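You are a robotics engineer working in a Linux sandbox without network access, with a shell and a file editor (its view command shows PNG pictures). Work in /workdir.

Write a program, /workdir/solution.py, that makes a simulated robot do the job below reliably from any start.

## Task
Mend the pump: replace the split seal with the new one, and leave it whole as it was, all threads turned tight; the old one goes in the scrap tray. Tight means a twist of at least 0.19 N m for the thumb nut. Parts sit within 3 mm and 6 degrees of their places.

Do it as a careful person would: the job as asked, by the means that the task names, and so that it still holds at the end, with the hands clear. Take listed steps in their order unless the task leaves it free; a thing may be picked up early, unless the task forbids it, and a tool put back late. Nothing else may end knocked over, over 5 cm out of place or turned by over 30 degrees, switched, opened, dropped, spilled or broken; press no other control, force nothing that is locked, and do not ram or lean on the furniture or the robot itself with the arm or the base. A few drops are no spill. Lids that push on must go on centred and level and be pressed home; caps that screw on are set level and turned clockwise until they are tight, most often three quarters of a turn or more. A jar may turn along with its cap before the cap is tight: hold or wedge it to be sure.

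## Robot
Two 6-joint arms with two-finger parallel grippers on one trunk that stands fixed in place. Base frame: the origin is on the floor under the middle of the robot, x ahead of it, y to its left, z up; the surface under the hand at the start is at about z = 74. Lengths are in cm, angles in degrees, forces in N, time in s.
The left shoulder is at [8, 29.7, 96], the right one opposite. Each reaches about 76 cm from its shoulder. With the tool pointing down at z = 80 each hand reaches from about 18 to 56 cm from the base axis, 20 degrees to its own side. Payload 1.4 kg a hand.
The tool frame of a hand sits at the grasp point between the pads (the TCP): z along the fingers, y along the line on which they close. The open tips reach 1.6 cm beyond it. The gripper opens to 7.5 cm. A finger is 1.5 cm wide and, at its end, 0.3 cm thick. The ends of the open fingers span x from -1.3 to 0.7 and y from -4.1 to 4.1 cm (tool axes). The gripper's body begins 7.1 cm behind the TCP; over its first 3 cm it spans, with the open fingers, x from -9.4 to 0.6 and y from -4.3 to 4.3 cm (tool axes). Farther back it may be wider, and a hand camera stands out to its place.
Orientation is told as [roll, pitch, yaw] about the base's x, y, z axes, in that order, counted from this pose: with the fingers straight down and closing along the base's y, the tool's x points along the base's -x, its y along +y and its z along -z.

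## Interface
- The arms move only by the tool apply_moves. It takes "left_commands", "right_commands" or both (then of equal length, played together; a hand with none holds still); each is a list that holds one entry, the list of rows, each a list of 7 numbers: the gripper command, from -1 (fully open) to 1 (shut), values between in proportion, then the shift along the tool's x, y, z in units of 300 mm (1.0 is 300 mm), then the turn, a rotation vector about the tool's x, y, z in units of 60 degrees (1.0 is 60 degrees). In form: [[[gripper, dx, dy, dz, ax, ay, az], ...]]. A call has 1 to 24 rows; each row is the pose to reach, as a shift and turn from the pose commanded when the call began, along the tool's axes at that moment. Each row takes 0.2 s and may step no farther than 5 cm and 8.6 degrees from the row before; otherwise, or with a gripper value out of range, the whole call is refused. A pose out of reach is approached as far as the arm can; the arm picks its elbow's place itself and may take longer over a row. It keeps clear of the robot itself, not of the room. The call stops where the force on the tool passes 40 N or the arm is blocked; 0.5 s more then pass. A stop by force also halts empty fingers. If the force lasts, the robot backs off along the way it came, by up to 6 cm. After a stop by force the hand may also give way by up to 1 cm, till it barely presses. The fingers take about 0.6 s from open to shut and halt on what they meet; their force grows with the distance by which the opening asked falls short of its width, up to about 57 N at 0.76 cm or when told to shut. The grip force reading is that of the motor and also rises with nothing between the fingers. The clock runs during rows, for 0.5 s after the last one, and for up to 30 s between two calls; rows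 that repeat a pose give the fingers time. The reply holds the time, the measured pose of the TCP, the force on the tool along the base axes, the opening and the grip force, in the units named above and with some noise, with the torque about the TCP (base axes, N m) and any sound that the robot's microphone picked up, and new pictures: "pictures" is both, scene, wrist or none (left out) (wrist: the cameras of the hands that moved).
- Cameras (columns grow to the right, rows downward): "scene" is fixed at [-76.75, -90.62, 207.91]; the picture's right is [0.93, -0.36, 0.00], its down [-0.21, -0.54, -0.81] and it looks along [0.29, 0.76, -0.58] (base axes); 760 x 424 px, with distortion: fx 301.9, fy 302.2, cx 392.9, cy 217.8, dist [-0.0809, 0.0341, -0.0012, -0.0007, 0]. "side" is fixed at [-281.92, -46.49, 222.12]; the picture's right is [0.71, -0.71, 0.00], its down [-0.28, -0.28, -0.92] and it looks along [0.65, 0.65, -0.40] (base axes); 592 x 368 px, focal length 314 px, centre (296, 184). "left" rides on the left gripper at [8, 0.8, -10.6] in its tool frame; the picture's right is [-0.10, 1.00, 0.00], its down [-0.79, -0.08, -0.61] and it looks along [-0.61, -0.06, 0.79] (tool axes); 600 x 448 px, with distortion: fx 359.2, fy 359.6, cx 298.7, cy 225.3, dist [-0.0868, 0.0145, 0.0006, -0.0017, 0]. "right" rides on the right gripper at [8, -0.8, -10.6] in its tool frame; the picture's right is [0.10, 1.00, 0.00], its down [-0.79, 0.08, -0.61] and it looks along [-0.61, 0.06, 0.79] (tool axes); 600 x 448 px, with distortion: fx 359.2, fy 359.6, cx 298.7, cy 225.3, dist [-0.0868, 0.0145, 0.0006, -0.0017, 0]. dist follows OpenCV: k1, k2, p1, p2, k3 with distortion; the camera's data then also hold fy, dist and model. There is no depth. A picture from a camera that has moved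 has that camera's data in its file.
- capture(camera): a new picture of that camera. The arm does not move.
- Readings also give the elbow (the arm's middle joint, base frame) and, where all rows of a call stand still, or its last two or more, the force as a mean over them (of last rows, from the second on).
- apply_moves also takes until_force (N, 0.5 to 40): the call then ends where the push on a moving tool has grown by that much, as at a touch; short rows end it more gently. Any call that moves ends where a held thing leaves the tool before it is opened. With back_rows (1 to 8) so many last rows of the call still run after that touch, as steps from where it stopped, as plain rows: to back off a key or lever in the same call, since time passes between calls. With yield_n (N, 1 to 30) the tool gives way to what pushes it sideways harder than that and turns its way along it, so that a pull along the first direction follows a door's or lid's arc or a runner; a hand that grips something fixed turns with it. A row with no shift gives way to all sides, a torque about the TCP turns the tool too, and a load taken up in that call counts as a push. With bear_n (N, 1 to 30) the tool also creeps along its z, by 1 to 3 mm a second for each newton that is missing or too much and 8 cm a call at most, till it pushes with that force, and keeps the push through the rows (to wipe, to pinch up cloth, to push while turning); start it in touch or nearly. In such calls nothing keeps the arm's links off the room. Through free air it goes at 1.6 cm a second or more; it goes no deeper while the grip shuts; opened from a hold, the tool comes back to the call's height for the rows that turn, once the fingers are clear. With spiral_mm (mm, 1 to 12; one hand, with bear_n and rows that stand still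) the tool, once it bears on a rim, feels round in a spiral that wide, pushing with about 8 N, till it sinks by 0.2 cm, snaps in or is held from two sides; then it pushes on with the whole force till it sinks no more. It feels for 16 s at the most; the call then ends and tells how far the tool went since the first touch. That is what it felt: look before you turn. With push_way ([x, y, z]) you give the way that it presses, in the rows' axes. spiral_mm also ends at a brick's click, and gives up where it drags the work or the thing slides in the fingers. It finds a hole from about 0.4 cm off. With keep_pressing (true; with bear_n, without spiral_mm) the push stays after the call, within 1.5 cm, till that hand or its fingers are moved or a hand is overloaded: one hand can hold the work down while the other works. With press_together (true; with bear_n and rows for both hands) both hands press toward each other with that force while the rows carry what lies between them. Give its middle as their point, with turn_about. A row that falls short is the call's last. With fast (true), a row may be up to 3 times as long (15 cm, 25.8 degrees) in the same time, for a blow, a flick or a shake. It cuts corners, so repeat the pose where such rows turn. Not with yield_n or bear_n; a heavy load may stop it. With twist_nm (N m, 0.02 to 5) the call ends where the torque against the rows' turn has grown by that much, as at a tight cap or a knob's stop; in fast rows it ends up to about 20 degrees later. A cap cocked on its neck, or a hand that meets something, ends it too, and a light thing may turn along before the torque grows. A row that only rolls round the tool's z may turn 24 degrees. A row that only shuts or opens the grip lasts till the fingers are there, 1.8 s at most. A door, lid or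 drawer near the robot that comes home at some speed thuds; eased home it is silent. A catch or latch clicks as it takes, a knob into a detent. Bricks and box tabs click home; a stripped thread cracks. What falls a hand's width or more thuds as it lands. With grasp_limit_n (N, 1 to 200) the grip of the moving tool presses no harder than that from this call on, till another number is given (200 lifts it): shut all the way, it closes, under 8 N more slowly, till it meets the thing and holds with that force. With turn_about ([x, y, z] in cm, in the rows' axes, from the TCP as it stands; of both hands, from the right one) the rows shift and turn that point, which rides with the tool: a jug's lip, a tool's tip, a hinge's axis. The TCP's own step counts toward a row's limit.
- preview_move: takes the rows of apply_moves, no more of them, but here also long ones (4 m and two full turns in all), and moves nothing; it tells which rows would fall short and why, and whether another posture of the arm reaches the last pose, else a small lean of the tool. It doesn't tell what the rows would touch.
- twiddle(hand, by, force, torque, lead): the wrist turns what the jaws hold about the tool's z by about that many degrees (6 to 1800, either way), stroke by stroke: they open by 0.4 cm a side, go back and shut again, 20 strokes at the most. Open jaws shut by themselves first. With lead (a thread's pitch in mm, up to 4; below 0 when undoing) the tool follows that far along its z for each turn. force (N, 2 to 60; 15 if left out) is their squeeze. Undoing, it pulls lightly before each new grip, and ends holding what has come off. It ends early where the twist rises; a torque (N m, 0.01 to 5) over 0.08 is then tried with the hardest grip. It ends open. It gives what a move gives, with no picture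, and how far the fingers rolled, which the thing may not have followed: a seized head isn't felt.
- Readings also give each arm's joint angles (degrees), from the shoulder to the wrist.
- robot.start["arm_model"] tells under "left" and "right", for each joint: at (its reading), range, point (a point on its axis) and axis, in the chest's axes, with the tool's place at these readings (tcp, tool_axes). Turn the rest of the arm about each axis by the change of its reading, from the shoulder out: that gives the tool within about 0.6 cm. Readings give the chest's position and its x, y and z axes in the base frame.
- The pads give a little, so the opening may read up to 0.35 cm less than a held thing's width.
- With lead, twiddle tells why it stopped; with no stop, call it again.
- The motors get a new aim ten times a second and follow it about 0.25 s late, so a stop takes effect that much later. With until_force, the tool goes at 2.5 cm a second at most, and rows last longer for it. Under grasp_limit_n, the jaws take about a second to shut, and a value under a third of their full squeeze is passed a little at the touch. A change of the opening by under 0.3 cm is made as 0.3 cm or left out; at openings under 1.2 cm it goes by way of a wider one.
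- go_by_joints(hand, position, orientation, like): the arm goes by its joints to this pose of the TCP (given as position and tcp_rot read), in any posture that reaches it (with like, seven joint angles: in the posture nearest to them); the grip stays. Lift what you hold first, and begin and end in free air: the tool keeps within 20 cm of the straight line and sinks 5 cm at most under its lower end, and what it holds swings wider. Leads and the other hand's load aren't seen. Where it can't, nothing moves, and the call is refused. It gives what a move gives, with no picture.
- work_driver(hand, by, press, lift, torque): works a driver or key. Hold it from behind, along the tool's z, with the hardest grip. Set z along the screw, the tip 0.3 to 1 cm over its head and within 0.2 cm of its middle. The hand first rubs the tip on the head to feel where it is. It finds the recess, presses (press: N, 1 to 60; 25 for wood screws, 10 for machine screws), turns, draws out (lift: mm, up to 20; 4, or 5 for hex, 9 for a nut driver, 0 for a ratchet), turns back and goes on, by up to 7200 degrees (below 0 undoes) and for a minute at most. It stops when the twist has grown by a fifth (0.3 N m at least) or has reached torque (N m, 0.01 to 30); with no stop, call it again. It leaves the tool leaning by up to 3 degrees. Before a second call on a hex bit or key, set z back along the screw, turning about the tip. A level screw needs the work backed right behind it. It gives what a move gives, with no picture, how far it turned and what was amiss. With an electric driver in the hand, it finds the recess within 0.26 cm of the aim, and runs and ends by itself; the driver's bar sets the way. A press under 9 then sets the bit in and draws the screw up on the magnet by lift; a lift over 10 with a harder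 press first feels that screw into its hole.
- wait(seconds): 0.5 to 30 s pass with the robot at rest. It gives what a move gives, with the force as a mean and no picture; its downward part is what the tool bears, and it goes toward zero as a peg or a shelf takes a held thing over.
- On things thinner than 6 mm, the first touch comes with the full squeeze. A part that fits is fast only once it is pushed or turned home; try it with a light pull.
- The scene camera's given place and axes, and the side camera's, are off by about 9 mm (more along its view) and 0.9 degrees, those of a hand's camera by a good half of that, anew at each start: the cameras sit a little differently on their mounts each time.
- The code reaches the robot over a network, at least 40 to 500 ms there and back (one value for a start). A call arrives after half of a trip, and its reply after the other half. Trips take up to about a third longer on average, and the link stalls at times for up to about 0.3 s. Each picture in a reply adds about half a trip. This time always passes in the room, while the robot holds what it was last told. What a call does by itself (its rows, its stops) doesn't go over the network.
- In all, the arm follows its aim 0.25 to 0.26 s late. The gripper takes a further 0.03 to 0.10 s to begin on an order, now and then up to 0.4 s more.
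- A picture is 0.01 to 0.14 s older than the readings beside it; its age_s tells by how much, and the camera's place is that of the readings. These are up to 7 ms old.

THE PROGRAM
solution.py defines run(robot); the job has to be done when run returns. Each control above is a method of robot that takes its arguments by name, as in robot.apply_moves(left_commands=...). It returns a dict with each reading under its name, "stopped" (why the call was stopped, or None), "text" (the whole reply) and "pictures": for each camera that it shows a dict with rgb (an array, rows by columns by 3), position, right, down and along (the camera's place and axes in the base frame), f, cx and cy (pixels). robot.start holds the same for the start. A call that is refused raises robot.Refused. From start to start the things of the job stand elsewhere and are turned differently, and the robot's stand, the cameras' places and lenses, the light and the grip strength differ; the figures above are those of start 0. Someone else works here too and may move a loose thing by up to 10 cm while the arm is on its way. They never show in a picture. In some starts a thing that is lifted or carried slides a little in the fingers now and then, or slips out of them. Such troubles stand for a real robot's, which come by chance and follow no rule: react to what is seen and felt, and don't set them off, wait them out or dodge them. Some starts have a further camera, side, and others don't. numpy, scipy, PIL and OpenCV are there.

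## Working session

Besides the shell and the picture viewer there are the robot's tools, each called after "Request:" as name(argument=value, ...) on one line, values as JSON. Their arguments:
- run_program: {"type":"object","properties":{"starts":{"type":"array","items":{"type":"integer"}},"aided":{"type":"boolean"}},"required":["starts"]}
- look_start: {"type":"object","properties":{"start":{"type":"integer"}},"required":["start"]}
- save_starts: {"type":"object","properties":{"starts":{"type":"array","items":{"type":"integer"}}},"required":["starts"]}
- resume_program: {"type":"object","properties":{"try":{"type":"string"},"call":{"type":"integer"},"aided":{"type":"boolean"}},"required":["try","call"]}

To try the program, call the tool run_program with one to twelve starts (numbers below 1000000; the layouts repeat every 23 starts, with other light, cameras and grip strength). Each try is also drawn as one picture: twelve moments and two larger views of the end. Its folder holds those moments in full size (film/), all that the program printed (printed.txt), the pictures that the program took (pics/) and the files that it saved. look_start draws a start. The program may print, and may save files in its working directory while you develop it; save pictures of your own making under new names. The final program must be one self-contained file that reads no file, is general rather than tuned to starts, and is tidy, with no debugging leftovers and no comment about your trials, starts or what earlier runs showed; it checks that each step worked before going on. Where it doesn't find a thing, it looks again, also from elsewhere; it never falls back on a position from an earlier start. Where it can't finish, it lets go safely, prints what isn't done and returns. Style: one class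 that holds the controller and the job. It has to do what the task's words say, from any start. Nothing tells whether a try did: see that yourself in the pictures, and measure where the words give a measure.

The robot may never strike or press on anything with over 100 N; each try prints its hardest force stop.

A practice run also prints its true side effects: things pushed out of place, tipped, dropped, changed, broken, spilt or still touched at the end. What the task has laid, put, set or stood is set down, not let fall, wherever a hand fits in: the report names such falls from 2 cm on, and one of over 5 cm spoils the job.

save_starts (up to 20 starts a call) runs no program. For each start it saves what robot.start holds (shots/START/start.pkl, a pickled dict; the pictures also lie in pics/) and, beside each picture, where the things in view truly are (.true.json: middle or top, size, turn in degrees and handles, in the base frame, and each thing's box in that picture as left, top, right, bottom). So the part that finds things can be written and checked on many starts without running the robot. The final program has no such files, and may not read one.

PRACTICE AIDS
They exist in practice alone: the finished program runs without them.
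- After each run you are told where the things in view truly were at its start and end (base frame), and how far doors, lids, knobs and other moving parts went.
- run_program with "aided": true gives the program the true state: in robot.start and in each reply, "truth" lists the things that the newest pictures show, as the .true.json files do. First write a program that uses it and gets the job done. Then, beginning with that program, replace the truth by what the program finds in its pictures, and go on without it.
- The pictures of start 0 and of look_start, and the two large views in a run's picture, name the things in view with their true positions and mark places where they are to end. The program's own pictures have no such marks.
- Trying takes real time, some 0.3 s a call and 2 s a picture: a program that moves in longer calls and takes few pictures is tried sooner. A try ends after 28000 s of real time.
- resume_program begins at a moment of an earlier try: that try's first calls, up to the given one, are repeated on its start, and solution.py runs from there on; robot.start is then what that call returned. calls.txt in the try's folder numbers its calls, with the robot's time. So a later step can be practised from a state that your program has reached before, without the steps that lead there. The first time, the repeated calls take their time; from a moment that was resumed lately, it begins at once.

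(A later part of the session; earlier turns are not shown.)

```bash
cd /workdir; ls dev runs; wc -l dev/*.py; cat dev/p1_geom.py
```

```text
dev:
an3.py
an3b.py
an4.py
an5.py
an6.py
an7.py
ba.py
base.py
e1.py
e10.py
e11.py
e12.py
e13.py
e14.py
e15.py
e16.py
e2.py
e3.py
e4.py
e5.py
e6.py
e7.py
e8.py
e9.py
kin.py
mk.sh
off.py
ov.py
p1_geom.py
p2_ctl.py
p2_old.py
p2_v2.py
p3_job.py
p9_dev.py
poses0.pkl
reach.py
reach2.py
reach3.py
sheet.py
show.py
t_mount.py
vis.py
zoom.py

runs:
002_start0
003_start0
004_start0
005_start0
005_start7
006_start0
007_start0
008_start0
009_start0
010_start0
011_start0
011_start1
011_start3
011_start7
012_start0
013_start0
014_start0
015_start0
015_start3
016_start0
017_start0
018_start0
019_start0
    14 dev/an3.py
    18 dev/an3b.py
    19 dev/an4.py
    28 dev/an5.py
    14 dev/an6.py
    19 dev/an7.py
    76 dev/ba.py
    44 dev/base.py
    14 dev/e1.py
    28 dev/e10.py
    21 dev/e11.py
    19 dev/e12.py
    25 dev/e13.py
    14 dev/e14.py
    13 dev/e15.py
    20 dev/e16.py
    24 dev/e2.py
    23 dev/e3.py
    20 dev/e4.py
    26 dev/e5.py
    20 dev/e6.py
    26 dev/e7.py
    31 dev/e8.py
    17 dev/e9.py
    33 dev/kin.py
     9 dev/off.py
     6 dev/ov.py
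   413 dev/p1_geom.py
   301 dev/p2_ctl.py
   218 dev/p2_old.py
   253 dev/p2_v2.py
   321 dev/p3_job.py
    81 dev/p9_dev.py
    18 dev/reach.py
    10 dev/reach2.py
    17 dev/reach3.py
    17 dev/sheet.py
    20 dev/show.py
    16 dev/t_mount.py
   103 dev/vis.py
    13 dev/zoom.py
  2422 total
"""Replaces the split seal of a dosing pump.

Lengths are in cm and angles in degrees. Poses are 4x4 matrices, and unless said otherwise they are
given in the bench frame: its origin lies on the service board under the pump's axis, z points up, y runs
along the yoke and x away from the robot.
"""
from types import SimpleNamespace as Record

import cv2
import numpy as np
from numpy.linalg import inv, norm
from scipy.linalg import block_diag
from scipy.spatial.transform import Rotation


# ---------------------------------------------------------------- poses

def frame(position=(0, 0, 0), axes=None):
    pose = np.eye(4)
    pose[:3, 3] = position
    if axes is not None:
        pose[:3, :3] = axes
    return pose


def rot(vector):
    return Rotation.from_rotvec(vector, degrees=True).as_matrix()


def attitude(yaw, tilt, roll=0.0):
    """Tool axes with the fingers raised from straight down by tilt, toward the heading yaw."""
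    return Rotation.from_euler('xyz', [roll, -tilt, yaw], degrees=True).as_matrix() @ np.diag([-1.0, 1.0, -1.0])


def carry(pose, points):
    return np.asarray(points) @ pose[:3, :3].T + pose[:3, 3]


def nudged(pose, step):
    """The pose shifted by step[:3] and turned about its own origin by step[3:]."""
    return frame(pose[:3, 3] + step[:3], rot(step[3:]) @ pose[:3, :3])


def gap(to, start):
    """The step that nudges start onto to."""
    turn = Rotation.from_matrix(to[:3, :3] @ start[:3, :3].T).as_rotvec(degrees=True)
    return np.r_[to[:3, 3] - start[:3, 3], turn]


def raised(pose, height):
    return frame((0, 0, height)) @ pose


def spread(*sigmas):
    return np.diag(np.square(sigmas).astype(float))


# ---------------------------------------------------------------- arm kinematics

JOINTS = [0, 1, 3, 4, 5, 6]
STIFFNESS = np.array([1.4, 1.4, 1.4, 0.175, 0.175, 0.175])  # N m a degree


def forward(chain, angles):
    """The tool's pose and its Jacobian (cm and degrees a degree), in the base frame."""
    moved, axes, points = np.eye(4), [], []
    for axis, point, turn in zip(chain.axes, chain.points, Rotation.from_rotvec(
            chain.axes * (angles - chain.at)[:, None], degrees=True).as_matrix()):
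        axes.append(moved[:3, :3] @ axis)
        points.append(carry(moved, point))
        moved = moved @ frame(point - turn @ point, turn)
    tool = moved @ chain.tool
    return tool, np.c_[np.radians(np.cross(axes, tool[:3, 3] - points)), axes].T


def dead_band(chain, angles):
    """How far each joint's command has to lead before it moves; the shoulder's grows with the arm's reach."""
    tool, _ = forward(chain, angles)
    reach = norm((carry(tool, (-4, 0, -14)) - chain.points[0])[:2])
    return np.array([0.22, max(0.35, 0.027 * reach - 0.25), 0.58, 0.6, 0.55, 0.4])


def inverse(chain, pose, seed, margin=0.0):
    """The joint angles that come nearest to a pose in the base frame, and the step by which they miss it."""
    def assess(angles):
        tool, jacobian = forward(chain, angles)
        return angles, gap(pose, tool) * weight, jacobian * weight[:, None]

    low, high = chain.range[:, 0] + margin, chain.range[:, 1] - margin
    weight, damping = np.array([1, 1, 1, 0.1, 0.1, 0.1]), 1e-4
    angles, miss, jacobian = assess(np.clip(seed, low, high))
    for _ in range(40):
        if norm(miss) < 0.002 or damping > 1:
            break
        pull = jacobian.T @ miss
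        usable = jacobian * np.where(pull < 0, angles > low, angles < high)
        step = np.linalg.solve(usable.T @ usable + damping * np.eye(6), usable.T @ miss)
        trial = assess(np.clip(angles + step * 20 / max(20, np.abs(step).max()), low, high))
        if norm(trial[1]) < norm(miss) - 1e-4:
            (angles, miss, jacobian), damping = trial, max(damping / 4, 1e-5)
        else:
            damping *= 10
    return angles, miss / weight


# ---------------------------------------------------------------- shapes

def prism(radius, low, high, half=(0, 0), hole=0.0, at=None, rims=(0, 1), bevel=0.0):
    """An upright cylinder or, with half, a box whose corners are rounded; rims lists the ends that show."""
    return Record(radius=radius, ends=(low, high), half=np.array(half, float), hole=hole,
                  at=np.eye(4) if at is None else at, rims=rims, bevel=bevel)


def segment(start, end):
    """Edge samples along a line. A sample is a row of six: a point and the edge's direction there."""
    start, way = np.array(start, float), np.subtract(end, start)
    count = max(2, round(norm(way) / 0.25))
    return np.c_[start + (np.arange(count)[:, None] + 0.5) / count * way, np.tile(way / norm(way), (count, 1))]


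def polyline(points):
    return np.vstack([segment(a, b) for a, b in zip(points, points[1:])])


def contour(radius, height, half=(0, 0)):
    """Edge samples anticlockwise round a circle or a rounded box."""
    count = 4 * max(2, round(radius * 8))
    angle = (np.arange(count) + 0.5) * 2 * np.pi / count
    (hx, hy), cos, sin = half, np.cos(angle), np.sin(angle)
    edges = [np.c_[radius * cos + np.sign(cos) * hx, radius * sin + np.sign(sin) * hy,
                   np.full(count, height), -sin, cos, np.zeros(count)][:count if radius > 0.3 else 0]]
    for side in (-1, 1) if hy else ():
        x, y = side * (hx + radius), side * (hy + radius)
        edges += [segment((x, -side * hy, height), (x, side * hy, height)),
                  segment((side * hx, y, height), (-side * hx, y, height))]
    return np.vstack(edges)


def silhouette(edges, solid, eye, facing):
    """Moves the samples of a contour to where a bevelled wall stands out; it faces outward (1) or inward (-1)."""
    (low, high), bevel = solid.ends, solid.bevel
    normals, toward = facing * np.c_[edges[:, 4], -edges[:, 3]], eye - edges[:, :3]
    corner = np.digitize(np.degrees(np.arctan2(toward[:, 2], (toward[:, :2] * normals).sum(1))), (45, 90, 135))
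    places = edges[:, :2] - normals * np.array([bevel, 0, 0, bevel])[corner, None]
    edges = np.c_[places, np.array([low, low + bevel, high - bevel, high])[corner], edges[:, 3:]]
    return edges[np.isin(corner // 2, solid.rims)]


def outline(solid, eye):
    """The edge samples of a prism seen from eye: its rims and the two sides of its silhouette."""
    eye, (hx, hy), radius, top = carry(inv(solid.at), eye), solid.half, solid.radius, solid.ends[1]
    if solid.bevel:
        edges = [silhouette(contour(radius, top, solid.half), solid, eye, 1),
                 silhouette(contour(solid.hole, top), solid, eye, -1)]
    else:
        edges = [contour(radius, solid.ends[k], solid.half) for k in solid.rims] + [contour(solid.hole, top)]
    eye = eye[:2]
    corners = np.array([(hx, hy), (hx, -hy), (-hx, hy), (-hx, -hy)]) - eye
    distance = np.maximum(norm(corners, axis=1), radius + 0.01)
    for side in (-1, 1) if solid.ends[1] - solid.ends[0] > 0.2 else ():
        bearing = np.arctan2(corners[:, 1], corners[:, 0]) + side * np.arcsin(radius / distance)
        k = np.argmax(side * np.sin(bearing - np.arctan2(-eye[1], -eye[0])))
        x, y = eye + np.sqrt(distance[k] ** 2 - radius ** 2) * np.array([np.cos(bearing[k]), np.sin(bearing[k])])
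        edges.append(segment((x, y, solid.ends[0] + solid.bevel), (x, y, top - solid.bevel)))
    return carry_edges(solid.at, np.vstack(edges))


def carry_edges(pose, edges):
    return np.c_[carry(pose, edges[:, :3]), edges[:, 3:] @ pose[:3, :3].T]


def placed(shape, pose):
    return [Record(**{**vars(solid), 'at': pose @ solid.at}) for solid in shape]


def hidden(points, eye, solid):
    """Which of the points the prism hides from eye."""
    into = inv(solid.at)
    start = carry(into, points)
    ray = carry(into, eye) - start + 1e-9
    half = solid.half + solid.radius * (0.7 if solid.half[1] else 1) - 0.02
    a, b = (np.r_[-half, solid.ends[0] + 0.02] - start) / ray, (np.r_[half, solid.ends[1] - 0.02] - start) / ray
    enter, leave = np.maximum(np.minimum(a, b).max(1), 0), np.minimum(np.maximum(a, b).min(1), 1)

    def off_axis(share):
        return norm(start[:, :2] + share[:, None] * ray[:, :2], axis=1)

    blocked = (enter < leave) & (np.maximum(off_axis(enter), off_axis(leave)) > solid.hole + solid.bevel + 0.02)
    if solid.half[1]:
        return blocked
    nearest = -(start[:, :2] * ray[:, :2]).sum(1) / (ray[:, :2] ** 2).sum(1)
    return blocked & (off_axis(np.clip(nearest, enter, np.maximum(enter, leave))) < solid.radius - solid.bevel - 0.02)


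def seen_edges(shape, eye, others=()):
    edges = np.vstack([outline(solid, eye) for solid in shape])
    for solid in [*shape, *others]:
        edges = edges[~hidden(edges[:, :3], eye, solid)]
    return edges


STUD_Y, STUD_TOP = 4.5, 14.0
BLOCK = [prism(0.1, 0.3, 3.18, (3.46, 5.56)), prism(1.75, 3.2, 5.0, rims=(1,), bevel=0.15),
         prism(0.01, -0.03, 0.0, (1.0, 3.0), at=frame((-3.61, 0, 1.7), rot((0, -90, 0))), rims=(1,))]
for _side in (-1, 1):
    _port = frame((0, 0, 1.75), rot((-90 * _side, 0, 0)))
    BLOCK += [prism(0.39, 3.2, STUD_TOP, at=frame((0, _side * STUD_Y, 0)), bevel=0.13),
              prism(0.58, 5.7, 7.45, at=_port, rims=()), prism(1.22, 7.45, 7.78, at=_port)]
SEAL = [prism(2.6, 0, 1.0, hole=1.8, bevel=0.15)]
YOKE = [prism(0.8, 0, 1.0, (0.9, 5.1), bevel=0.08), prism(1.17, 0.99, 1.0, rims=(1,)),
        *(prism(0.47, 0.99, 1.0, at=frame((0, y, 0)), rims=(1,)) for y in (-STUD_Y, STUD_Y))]
NUT = [prism(0.9, 0, 0.5, rims=(0,)), prism(1.34, 0.55, 1.55, hole=0.45)]
TRAY = [prism(0.8, 0, 2.8, (4.2, 4.7))]


def barrel(piston):
    """The cylinder with its guide bush and the piston's rod, with the piston that far above its foot."""
    return [prism(2.29, 0, 6.4), prism(2.28, 6.4, 7.4), prism(1.05, 7.4, 8.2, rims=()),
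            prism(0.6, 8.2, piston + 10.4, rims=(1,), bevel=0.2)]


def clearance(points, solid):
    """How near the points come to the prism when they are lowered straight from above."""
    reach = np.abs(solid.at[:3, :3]) @ np.r_[solid.half + solid.radius, np.ptp(solid.ends) / 2]
    middle = carry(solid.at, (0, 0, np.mean(solid.ends)))
    if solid.at[2, 2] > 0.9:
        aside = norm(np.maximum(np.abs(carry(inv(solid.at), points)[:, :2]) - solid.half, 0), axis=1) - solid.radius
    else:
        aside = norm(np.maximum(np.abs(points - middle)[:, :2] - reach[:2], 0), axis=1)
    return np.maximum(aside, points[:, 2] - middle[2] - reach[2]).min()


# The two edges of a finger that show against the background, in the tool frame with the jaws shut.
FINGER_INNER = np.array([(0.55, 0.02, 1.58), (-0.35, 0.02, 1.58), (-0.95, 0.02, 1.12), (-1.49, 0.03, 0.57),
                         (-2.41, 0.06, -0.55), (-3.35, 0.115, -1.66), (-4.6, 0.2, -3.0)])
FINGER_OUTER = np.array([(0.62, 0.3, 1.42), (0.62, 0.54, 0.11), (0.62, 0.72, -0.92), (0.62, 0.9, -1.47),
                         (0.62, 1.28, -2.38), (0.62, 1.76, -3.53), (0.62, 2.18, -4.51), (0.55, 2.41, -5.04)])
FINGER_ROOT = np.array([(0.45, 2.55, -5.5), (0.5, 2.6, -7.5), (0.5, 0, -8), (-7, 0, -5.5)])


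def fingers(points, width):
    return [(points + (0, width / 2, 0)) * (1, side, 1) for side in (-1, 1)]


def hand_points(width):
    """Points on the underside of the fingers, the gripper's body, the wrist and the camera."""
    rim = polyline(np.vstack([FINGER_OUTER[::-1], FINGER_INNER, [(-8.8, 0, -5.3)]]))[::2, :3] * (1, 0, 1)
    thickness = np.interp(rim[:, 2], (-5.3, -2, 0, 1.6), (2.5, 1.1, 0.55, 0.3))
    finger = np.vstack([rim + np.outer(thickness * share, (0, 1, 0)) for share in (0, 0.5, 1)])
    body = [(x, y, -6.3) for x in np.linspace(-9.4, 0.6, 9) for y in np.linspace(-4.3, 4.3, 8)]
    camera = [(x, y, -10.6 + 0.77 * (x - 8)) for x in np.linspace(6, 10, 5) for y in np.linspace(-3, 3, 6)]
    strut = segment((0.6, 0, -10), (6, 0, -11))[::4, :3]
    return np.vstack([*fingers(finger, width), body, camera, strut, contour(5, -14)[::6, :3] - (4.4, 0, 0)])


# ---------------------------------------------------------------- pictures

# Hue, its tolerance and the least saturation, on OpenCV's scales.
COLOURS = {'orange': (15, 10, 80), 'blue': (109, 10, 165), 'red': (177, 8, 120)}


def picture_pose(picture):
    axes = Rotation.from_matrix(np.c_[picture['right'], picture['down'], picture['along']])
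    return frame(picture['position'], axes.as_matrix())


def make_view(picture):
    """A picture with its lens and its colour gradients; free marks the pixels that may be used."""
    smooth = cv2.GaussianBlur(24 * np.sqrt(picture['rgb'].astype(np.float32) + 20), (0, 0), 0.9)
    free = np.zeros(smooth.shape[:2], np.float32)
    free[3:-3, 3:-3] = 1
    return Record(rgb=picture['rgb'], focal=np.array([picture['f'], picture.get('fy', picture['f'])]),
                  centre=np.array([picture['cx'], picture['cy']]), dist=picture.get('dist', np.zeros(5)), free=free,
                  du=cv2.Sobel(smooth, -1, 1, 0) / 8, dv=cv2.Sobel(smooth, -1, 0, 1) / 8)


def project(view, points):
    """Pixels of points given in the camera's frame."""
    x, y = np.moveaxis(np.clip(points[..., :2] / np.maximum(points[..., 2:], 0.5), -1.4, 1.4), -1, 0)
    k1, k2, p1, p2, k3 = view.dist
    r = x * x + y * y
    gain = 1 + r * (k1 + r * (k2 + r * k3))
    bent = [x * gain + 2 * p1 * x * y + p2 * (r + 2 * x * x), y * gain + p1 * (r + 2 * y * y) + 2 * p2 * x * y]
    return np.stack(bent, -1) * view.focal + view.centre


def sample(image, pixels):
    pixels = pixels.astype(np.float32)
    return cv2.remap(image, pixels[..., 0], pixels[..., 1], cv2.INTER_LINEAR)


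def project_edges(view, pose, edges):
    """The pixels of edge samples and the edges' normals there."""
    pixels = project(view, carry(pose, edges[:, :3]))
    along = project(view, carry(pose, edges[:, :3] + 0.01 * edges[:, 3:])) - pixels
    return pixels, along[:, ::-1] * (-1, 1) / (norm(along, axis=1)[:, None] + 1e-9)


def edge_strength(view, pixels, normals):
    """The contrast across each edge (rows) at each of the pixels tried for it (columns)."""
    du, dv = sample(view.du, pixels), sample(view.dv, pixels)
    nu, nv = normals.astype(np.float32).T[:, :, None, None]
    return np.sqrt(np.maximum(((du * nu + dv * nv) ** 2 - 2 * (du * nv - dv * nu) ** 2).mean(-1), 0))


def match_edges(view, pixels, normals, blur):
    """For each sample the offset along its normal to the edges nearby, its weight, and how well it matches."""
    steps = np.arange(-3 * blur - 1, 3 * blur + 1.01, 0.5)
    strength = edge_strength(view, pixels[:, None] + steps[:, None] * normals[:, None], normals)
    before, here, after = strength[:, :-2], strength[:, 1:-1], strength[:, 2:]
    peak = (here > before) & (here >= after)
    offset = steps[1:-1] + peak * 0.25 * (before - after) / np.minimum(before - 2 * here + after, -1e-6)
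    votes = peak * here ** 2 / (here ** 2 + 16) * np.exp(-0.5 * (offset / blur) ** 2)
    total = votes.sum(1)
    weight = np.minimum(total, 1) * total / (total + 0.15)
    return (votes * offset).sum(1) / (total + 1e-9), weight, votes.max(1)


def fit_edges(view, edges_from, place, prior, tries=3):
    """Fits a model to a picture.

    place(step) is the model's pose in the camera's frame, for a step of six with the covariance prior, and
    edges_from(eye) gives its edge samples. Returns the step, its covariance and the share of edges found.
    """
    def linearise(step):
        pose = place(step)
        edges = edges_from(inv(pose)[:3, 3])
        if len(edges):
            edges = edges[sample(view.free, project(view, carry(pose, edges[None, :, :3])))[0] > 0.99]
        if len(edges) < 12:
            return edges, None
        pixels = project(view, carry(pose, edges[:, :3]))
        moved = [project(view, carry(place(step + 0.01 * unit), edges[:, :3])) for unit in np.eye(6)]
        return edges, 100 * (np.stack(moved, -1) - pixels[..., None])

    def refine(step):
        for blur in (3.0, 2.0, 1.4, 1.0):
            if blur > 1.2 * reach and blur > 1.5:
                continue
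            edges, flow = linearise(step)
            if flow is None:
                return nothing
            for _ in range(3):
                pixels, normals = project_edges(view, place(step), edges)
                offset, weight, quality = match_edges(view, pixels, normals, blur)
                slope = np.einsum('ij,ijk->ik', normals, flow)
                weight = weight / (blur ** 2 * (1 + len(edges) / 150))
                cov = inv(slope.T @ (slope * weight[:, None]) + stiffness)
                step = step + cov @ (slope.T @ (weight * offset) - stiffness @ step)
        merit = quality.mean() - 0.15 * (step @ stiffness @ step) / np.sqrt(len(edges))
        return Record(step=step, cov=cov, quality=quality.mean(), merit=merit, count=len(edges))

    stiffness, nothing = inv(prior), Record(step=np.zeros(6), cov=prior, quality=0.0, merit=-1.0, count=0)
    edges, flow = linearise(np.zeros(6))
    if flow is None:
        return nothing
    flow = flow.mean(0)
    scatter = flow @ prior @ flow.T + 0.5 * np.eye(2)
    reach = min(np.sqrt(scatter.diagonal().max()), 16)
    steps = np.arange(-3 * reach, 3 * reach + 1, 1.5)
    shifts = np.stack(np.meshgrid(steps, steps), -1).reshape(-1, 2)
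    pixels, normals = project_edges(view, place(np.zeros(6)), edges[::1 + len(edges) // 400])
    strength = edge_strength(view, pixels[:, None] + shifts, normals) ** 2
    score = cv2.GaussianBlur((strength / (strength + 25)).mean(0).reshape(len(steps), -1), (0, 0), 0.8)
    score -= 0.003 * np.einsum('ij,jk,ik->i', shifts, inv(scatter), shifts).reshape(score.shape)
    peaks = np.flatnonzero(score >= cv2.dilate(score, np.ones((3, 3))))
    starts = shifts[peaks[np.argsort(-score.ravel()[peaks])[:tries]]] @ (prior @ flow.T @ inv(scatter)).T
    return max(map(refine, [np.zeros(6), *starts]), key=lambda fit: fit.merit)


def fit_mount(view, mount, width):
    """The camera's true pose in the tool frame, from the fingers that it shows, and the share of edges found."""
    edges = np.vstack([polyline(line) for edge in (FINGER_INNER, FINGER_OUTER) for line in fingers(edge, width)])
    fits = []
    for depth in (0, -0.6, 0.6, -1.2, 1.2):
        guess = mount @ frame((0, 0, depth))
        fit = fit_edges(view, lambda eye: edges, lambda step: inv(nudged(guess, step)), spread(*[0.45] * 6))
        fits.append((nudged(guess, fit.step), fit.quality))
    return max(fits, key=lambda fit: fit[1])


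def mask_hand(view, mount, width):
    hand = np.zeros(view.free.shape, np.uint8)
    for finger in fingers(np.vstack([FINGER_INNER[::-1], FINGER_OUTER, FINGER_ROOT]), width):
        cv2.fillPoly(hand, [project(view, carry(inv(mount), finger)).round().astype(np.int32)], 1)
    body = project(view, carry(inv(mount), [(0.7, y, -6.2) for y in (-8, -4, 0, 4, 8)]))
    cv2.fillPoly(hand, [np.vstack([body, body[::-1] + (0, 999)]).round().astype(np.int32)], 1)
    view.free[cv2.dilate(hand, np.ones((9, 9), np.uint8)) > 0] = 0


def rays(view, pixels):
    """Directions in the camera's frame for pixels."""
    flat = cv2.undistortPoints(np.reshape((pixels - view.centre) / view.focal, (-1, 1, 2)), np.eye(3), view.dist)
    return np.c_[flat[:, 0], np.ones(len(flat))]


def on_level(view, pixels, height):
    """Where the rays through pixels meet a level plane."""
    ways = rays(view, pixels) @ view.pose[:3, :3].T
    return view.pose[:3, 3] + ways * ((height - view.pose[2, 3]) / np.minimum(ways[:, 2:], -0.05))


def colour_mask(view, colour):
    hue, saturation, value = cv2.split(cv2.cvtColor(cv2.GaussianBlur(view.rgb, (0, 0), 1), cv2.COLOR_RGB2HSV))
    middle, width, least = COLOURS[colour]
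    return (np.abs((hue.astype(int) - middle + 90) % 180 - 90) <= width) & (saturation >= least) & (value > 35)


def blobs(view, colour, least=20):
    """The pixels of each patch of a colour."""
    count, labels = cv2.connectedComponents((colour_mask(view, colour) & (view.free > 0)).astype(np.uint8))
    sizes = np.bincount(labels.ravel(), minlength=count)
    return [np.argwhere(labels == k)[:, ::-1].astype(float) for k in range(1, count) if sizes[k] >= least]
```

```bash
cd /workdir; cat dev/p2_ctl.py
```

```text
# ---------------------------------------------------------------- the job

BOARD_HEIGHT = 74.8
BOARD_DEPTH = 16.0  # from the pump to the board's far edge, where the leaflet rises
OPEN = 7.5
CRUISE = 19.0
PITCH, THREAD = 0.125, 0.75  # a nut's rise in one turn, and until it is free
HANGING = 2.6  # how far the piston is drawn up when the cylinder hangs from it
SPIGOT_TOP = 5.0
SEAL_HOLD = 4.85  # the opening that holds a seal and leaves it nearly round
SEAL_TILT, SEAL_GRIP = 22.5, (0, -0.55, 4.3)  # with these the hand passes both studs
PAD = np.array([-0.1, 0, 0.95])  # the middle of the pads' ends, in the tool frame
ELBOW_UP = np.array([0, 30, 90, 50, 90, 0.0])


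class Setback(Exception):
    """A step went wrong in a way that another attempt may mend."""


def make_part(name, shape, seat, width, pad, colour=None, place='pump'):
    """A part that is width wide where the pads take it, pad above its foot."""
    return Record(name=name, shape=shape, seat=frame(seat), pose=frame(seat), width=width, pad=pad, colour=colour,
                  place=place)


def waypoint(angles, opening=None, push=(0, 0, 0), twist=0.0):
    """Joint angles, the jaws' opening, and a force through the pads (N) and a twist about the vertical (N m)."""
    return Record(angles=angles, opening=opening, push=np.array(push, float), twist=twist)


def grasp_at(point, yaw, tilt):
    return frame(point, attitude(yaw, tilt)) @ frame(-PAD)


class PumpMender:
    """Drives the arms, keeps track of where the hands and the parts are, and mends the pump."""

    def __init__(self, robot):
        self.robot, self.readings = robot, robot.start
        self.arms = {name: self.make_arm(name) for name in ('left', 'right')}
        self.arm = self.arms['left']
        self.bench = frame((0, 0, BOARD_HEIGHT))
        self.nuts = [make_part(f'{name} nut', NUT, (0, side * STUD_Y, 12.6), 2.6, 1.1)
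                     for name, side in (('left', 1), ('right', -1))]
        self.yoke = make_part('yoke', YOKE, (0, 0, 11.6), 3.3, 1.0)
        self.barrel = make_part('cylinder', barrel(0.8), (0, 0, 4.2), 1.2, 9.7)
        self.old_seal = make_part('old seal', SEAL, (0, 0, 3.2), 5.1, 0.95, 'orange')
        self.new_seal = make_part('new seal', SEAL, (0, 0, 3.2), 5.1, 0.95, 'blue', None)
        self.tray = make_part('scrap tray', TRAY, (0, 0, 0), 0, 0, 'red', None)
        self.parts = [*self.nuts, self.yoke, self.barrel, self.old_seal, self.new_seal, self.tray]

    def make_arm(self, name):
        model, chest = self.readings['arm_model'][name], np.array(self.readings['chest position'])
        axes = np.array(model['axis'])[JOINTS]
        tool = frame(chest + model['tcp'], Rotation.from_matrix(np.transpose(model['tool_axes'])).as_matrix())
        chain = Record(at=np.array(model['at'])[JOINTS], range=np.array(model['range'])[JOINTS], tool=tool,
                       points=chest + np.array(model['point'])[JOINTS], axes=axes / norm(axes, axis=1)[:, None])
        arm = Record(name=name, chain=chain, load=np.zeros(6), doubt=np.full(6, 0.2), opening=OPEN, sightings=[],
                     travel=0.0, angles=chain.at, held=None, grip=None)
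        self.update(arm)
        arm.command = arm.angles
        arm.given_mount = arm.mount = inv(arm.read) @ picture_pose(self.readings['pictures'][name])
        return arm

    # ------------------------------------------------------------ where the hand is

    def update(self, arm, read=None):
        """Takes in the newest readings of an arm."""
        if read is None:
            roll, pitch, yaw = self.readings[f'{arm.name}_tcp_rot']
            read = frame(self.readings[f'{arm.name}_position'], attitude(yaw, -pitch, roll))
        angles, _ = inverse(arm.chain, read, np.array(self.readings[f'{arm.name}_joint angles'])[JOINTS], -2)
        arm.travel += norm(angles - arm.angles)
        arm.read, arm.angles, arm.width = read, angles, self.readings[f'{arm.name}_gripper_width']

    def error_sources(self, arm, angles):
        """How each lasting error (bench, joint zeros, camera mount) at its usual size shifts the tool."""
        tool, jacobian = forward(arm.chain, angles)
        tool = inv(self.bench) @ tool
        bench = np.eye(6)
        bench[:3, 3:] = np.radians(np.cross(np.eye(3), tool[:3, 3])).T
        joints = np.kron(np.eye(2), self.bench[:3, :3].T) @ jacobian
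        mount = np.vstack([np.zeros((3, 3)), tool[:3, :3]])
        return np.hstack([bench * (0.7, 0.7, 0.5, 0.2, 0.2, 1.5), joints * (0.5, 0.7, 0.7, 2, 2, 2), 0.4 * mount])

    def error(self, arm, angles):
        """The step from the read to the true tool pose and its covariance: a regression on the sightings."""
        known = sorted(arm.sightings, key=lambda s: norm(s.angles - angles) + 0.01 * (arm.travel - s.travel))[:14]
        postures = np.array([angles, *(s.angles for s in known)])
        travels = np.array([arm.travel + norm(angles - arm.angles), *(s.travel for s in known)])
        sources = np.vstack([self.error_sources(arm, angles), *(s.sources for s in known)])
        near = np.exp(-0.5 * (norm(postures[:, None] - postures, axis=2) / 25) ** 2)
        recent = np.exp(-np.abs(travels[:, None] - travels) / 8)
        cov = (sources @ sources.T + np.kron(near, spread(0.12, 0.12, 0.12, 0.35, 0.35, 0.35))
               + np.kron(recent, spread(0.05, 0.05, 0.05, 0.15, 0.15, 0.15)))
        if not known:
            return np.zeros(6), cov
        gain = np.linalg.solve(cov[6:, 6:] + block_diag(*(s.noise for s in known)), cov[6:, :6]).T
        return gain @ np.concatenate([s.step for s in known]), cov[:6, :6] - gain @ cov[6:, :6]

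    def tool(self):
        """The true pose of the working hand."""
        return nudged(inv(self.bench) @ self.arm.read, self.error(self.arm, self.arm.angles)[0])

    def aim(self, goal, seed):
        """The joint angles that have to be read for the hand to truly be at goal."""
        angles, _ = inverse(self.arm.chain, self.bench @ goal, seed, 1.5)
        angles, miss = inverse(self.arm.chain, self.bench @ nudged(goal, -self.error(self.arm, angles)[0]), angles, 1.5)
        if norm(miss[:3]) > 0.6 or norm(miss[3:]) > 8:
            raise Setback('a pose is out of reach')
        return angles

    def reaches(self, goal, arm=None):
        arm = arm or self.arm
        read = self.bench @ nudged(goal, -self.error(arm, arm.angles)[0])
        angles, miss = inverse(arm.chain, read, ELBOW_UP, 5)
        return norm(miss) < 0.1 and angles[2] > 28

    # ------------------------------------------------------------ moving

    def follow(self, path, touching=False, **options):
        """Plays a path of waypoints with the working arm.

        A joint stays put until its command is a dead band away from it, so the command leads each joint by
        that much the way it is to go. The joints are springs, so a push is made by leading them further.
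        """
        arm, longest = self.arm, (14, 25) if options.get('fast') else (4.8, 8.4)
        target = arm.angles + arm.load
        lead, run, rows = np.zeros(6), np.zeros(6), []
        last = start = forward(arm.chain, arm.command)[0]
        for point in path:
            tool, jacobian = forward(arm.chain, point.angles)
            twist = np.cross(tool[:3, :3] @ PAD, point.push) / 100 + (0, 0, point.twist)
            arm.load = jacobian.T @ np.r_[np.degrees(point.push) / 100, twist] / STIFFNESS
            change, target = point.angles + arm.load - target, point.angles + arm.load
            run = np.where(np.abs(change) > 0.02, np.where(run * change > 0, run, 0) + change, run)
            lead = np.clip(lead + 14 * change, -1, 1)
            arm.command = np.clip(target + lead * dead_band(arm.chain, point.angles), *arm.chain.range.T)
            arm.opening = arm.opening if point.opening is None else point.opening
            step = gap(forward(arm.chain, arm.command)[0], last)
            count = 1 + int(max(norm(step[:3]) / longest[0], norm(step[3:]) / longest[1]))
            for _ in range(count):
                last = nudged(last, step / count)
                rows.append((last, arm.opening))
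        before = arm.angles
        for first in range(0, len(rows), 24):
            shifts = [(gap(inv(start) @ pose, np.eye(4)), opening) for pose, opening in rows[first:first + 24]]
            commands = [[1 - 2 * opening / OPEN, *(shift / (30, 30, 30, 60, 60, 60)).round(6).tolist()]
                        for shift, opening in shifts]
            self.readings = self.robot.apply_moves(**{f'{arm.name}_commands': [commands]}, pictures='none', **options)
            self.update(arm)
            start = rows[first:first + 24][-1][0]
            if self.halted():
                return False
        arm.doubt = arm.doubt + 3e-4 * norm(arm.angles - before)
        if not touching:
            self.learn_sag(run)
        return True

    def halted(self):
        """Whether the last call ended at the twist asked for. Any other early end is a setback."""
        arm, reason = self.arm, self.readings['stopped'] or ''
        if 'out of reach' in self.readings['text']:
            reason = reason or 'a pose was out of reach'
        if reason:
            arm.command, arm.load, arm.doubt = arm.angles, np.zeros(6), np.ones(6)
        if arm.held and arm.width < arm.held.width - 0.8:
            part, arm.held = arm.held, None
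            part.pose, part.place = self.tool() @ arm.grip, None
            raise Setback(f'the {part.name} slipped out of the fingers')
        if reason and not any(word in reason for word in ('twist', 'torque', 'left the tool')):
            raise Setback(reason)
        return bool(reason)

    def learn_sag(self, run):
        """In free air a joint that has just run far lies a dead band behind its command; the rest is sag."""
        arm = self.arm
        band, slack, sliding = dead_band(arm.chain, arm.angles), arm.command - arm.angles, np.abs(run) > 1
        gain = sliding * arm.doubt / (arm.doubt + 0.04)
        slack = slack - gain * (slack - np.sign(run) * band)
        arm.command = arm.angles + np.clip(slack, -band - 0.5, band + 0.5)
        arm.doubt = (1 - gain) * arm.doubt

    def route(self, goals, pace=3.0, start=None, **how):
        """Waypoints through the goals in straight lines, by pace cm a row."""
        path, angles = [], self.arm.angles if start is None else start
        for goal in goals:
            last, end = forward(self.arm.chain, angles)[0], self.aim(goal, angles)
            step = gap(forward(self.arm.chain, end)[0], last)
            count = 1 + int(max(norm(step[:3]) / pace, norm(step[3:]) / min(7, 5 * pace)))
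            for k in range(1, count + 1):
                angles, _ = inverse(self.arm.chain, nudged(last, step * k / count), angles, 1.5)
                path.append(waypoint(angles, **how))
        return path

    def move(self, *goals, pace=3.0, touching=False, **how):
        path = self.route(goals, pace, **how)
        return self.follow(path + path[-1:], touching)

    def flow(self, point):
        """How each joint shifts a point of the tool and turns the tool, for a degree."""
        tool, jacobian = forward(self.arm.chain, self.arm.angles)
        shift = jacobian[:3] + np.radians(np.cross(jacobian[3:].T, tool[:3, :3] @ point)).T
        return np.kron(np.eye(2), self.bench[:3, :3].T) @ np.vstack([shift, jacobian[3:]])

    def by_shoulder(self, rise, point=PAD):
        """Joint angles that raise a point of the tool. One joint alone follows a known arc, whatever its friction."""
        return self.arm.angles + np.eye(6)[1] * rise / self.flow(point)[2, 1]

    def by_wrist(self, shift, turn=0.0, point=PAD):
        """Joint angles that shift a point of the tool sideways and turn it. The wrist makes the finest steps."""
        return self.arm.angles + np.r_[0, 0, 0, np.linalg.solve(self.flow(point)[[0, 1, 5], 3:], np.r_[shift, turn])]

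    def set_jaws(self, opening, force=None):
        limit = {} if force is None else {'grasp_limit_n': force}
        self.follow([waypoint(self.arm.angles, opening)] * 2, touching=True, **limit)

    # ------------------------------------------------------------ seeing

    def shapes(self, *places, but=None):
        return [solid for part in self.parts if part.place in places and part is not but
                for solid in placed(part.shape, part.pose)]

    def pump_shape(self):
        return BLOCK + self.shapes('pump')

    def held_shape(self, tool):
        return placed(self.shape_of(self.arm.held), tool @ self.arm.grip) if self.arm.held else []

    def shape_of(self, part):
        """A part's shape; the jaws narrow a seal along its y."""
        squashed = part is self.arm.held and part.shape is SEAL and self.arm.width < 5.02
        return placed(SEAL, np.diag([1, self.arm.width / 5.2, 1, 1])) if squashed else part.shape

    def snapshot(self):
        arm = self.arm
        picture = self.robot.capture(camera=arm.name)['pictures'][arm.name]
        self.update(arm, picture_pose(picture) @ inv(arm.given_mount))
        return make_view(picture)

    def look(self):
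        """Takes a picture and, where it shows the pump, learns from it where the hand truly is."""
        view = self.snapshot()
        mask_hand(view, self.arm.mount, self.arm.width)
        view.registered = self.register(view)
        view.pose = self.tool() @ self.arm.mount
        return view

    def fit_pump(self, view, tool, prior):
        shape, held = self.pump_shape(), self.held_shape(tool)
        return fit_edges(view, lambda eye: seen_edges(shape, eye, held),
                         lambda step: inv(nudged(tool, step) @ self.arm.mount), prior)

    def register(self, view):
        arm, tool = self.arm, self.tool()
        prior = 2 * self.error(arm, arm.angles)[1]
        fit = self.fit_pump(view, tool, prior)
        if fit.count < 150 or fit.quality < 0.38:
            return False
        noise = inv(inv(fit.cov) - 0.99 * inv(prior))
        step = gap(nudged(tool, noise @ inv(fit.cov) @ fit.step), inv(self.bench) @ arm.read)
        arm.sightings.append(Record(angles=arm.angles, travel=arm.travel, step=step, noise=noise,
                                    sources=self.error_sources(arm, arm.angles)))
        return True

    def calibrate_mount(self):
        """Finds where the camera sits on the hand from the look of the open fingers."""
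        view = self.snapshot()
        self.arm.mount, quality = fit_mount(view, self.arm.given_mount, self.arm.width)
        mask_hand(view, self.arm.mount, self.arm.width)
        return view if quality > 0.7 else None

    def find_pump(self):
        """Sets the bench frame: tries the pump's model at each patch with the colour of the old seal."""
        for x, y, yaw in ((29, 12, 0), (27, 22, 15), (28, 6, -25), (22, 14, 0)):
            self.bench = frame((0, 0, BOARD_HEIGHT))
            self.move(frame((x, y, 25), attitude(yaw, 22)), opening=OPEN)
            view = self.calibrate_mount()
            if view is None:
                continue
            tool, found = self.tool(), []
            view.pose = tool @ self.arm.mount
            for patch in blobs(view, 'orange'):
                points = on_level(view, patch, 3.8)[:, :2]
                if np.ptp(points, axis=0).max() > 9 or np.ptp(points, axis=0).max() < 2:
                    continue
                centre = np.array([points[:, 0].min() + 2.6, np.mean([points[:, 1].min(), points[:, 1].max()]), 0])
                for turn in (0, -10, 10):
                    guess = inv(frame(centre, rot((0, 0, turn)))) @ tool
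                    fit = self.fit_pump(view, guess, spread(0.8, 0.8, 0.6, 2, 2, 3))
                    if fit.count > 500:
                        found.append((fit.quality, tool @ inv(nudged(guess, fit.step))))
            quality, pump = max(found, key=lambda entry: entry[0], default=(0, None))
            if quality > 0.48:
                seal = carry(pump, (0, 0, 3.8))
                self.bench = frame((seal[0], seal[1], BOARD_HEIGHT), rot((0, 0, gap(pump, np.eye(4))[5])))
                if self.register(view):
                    return
        raise RuntimeError('the pump was not found')
```

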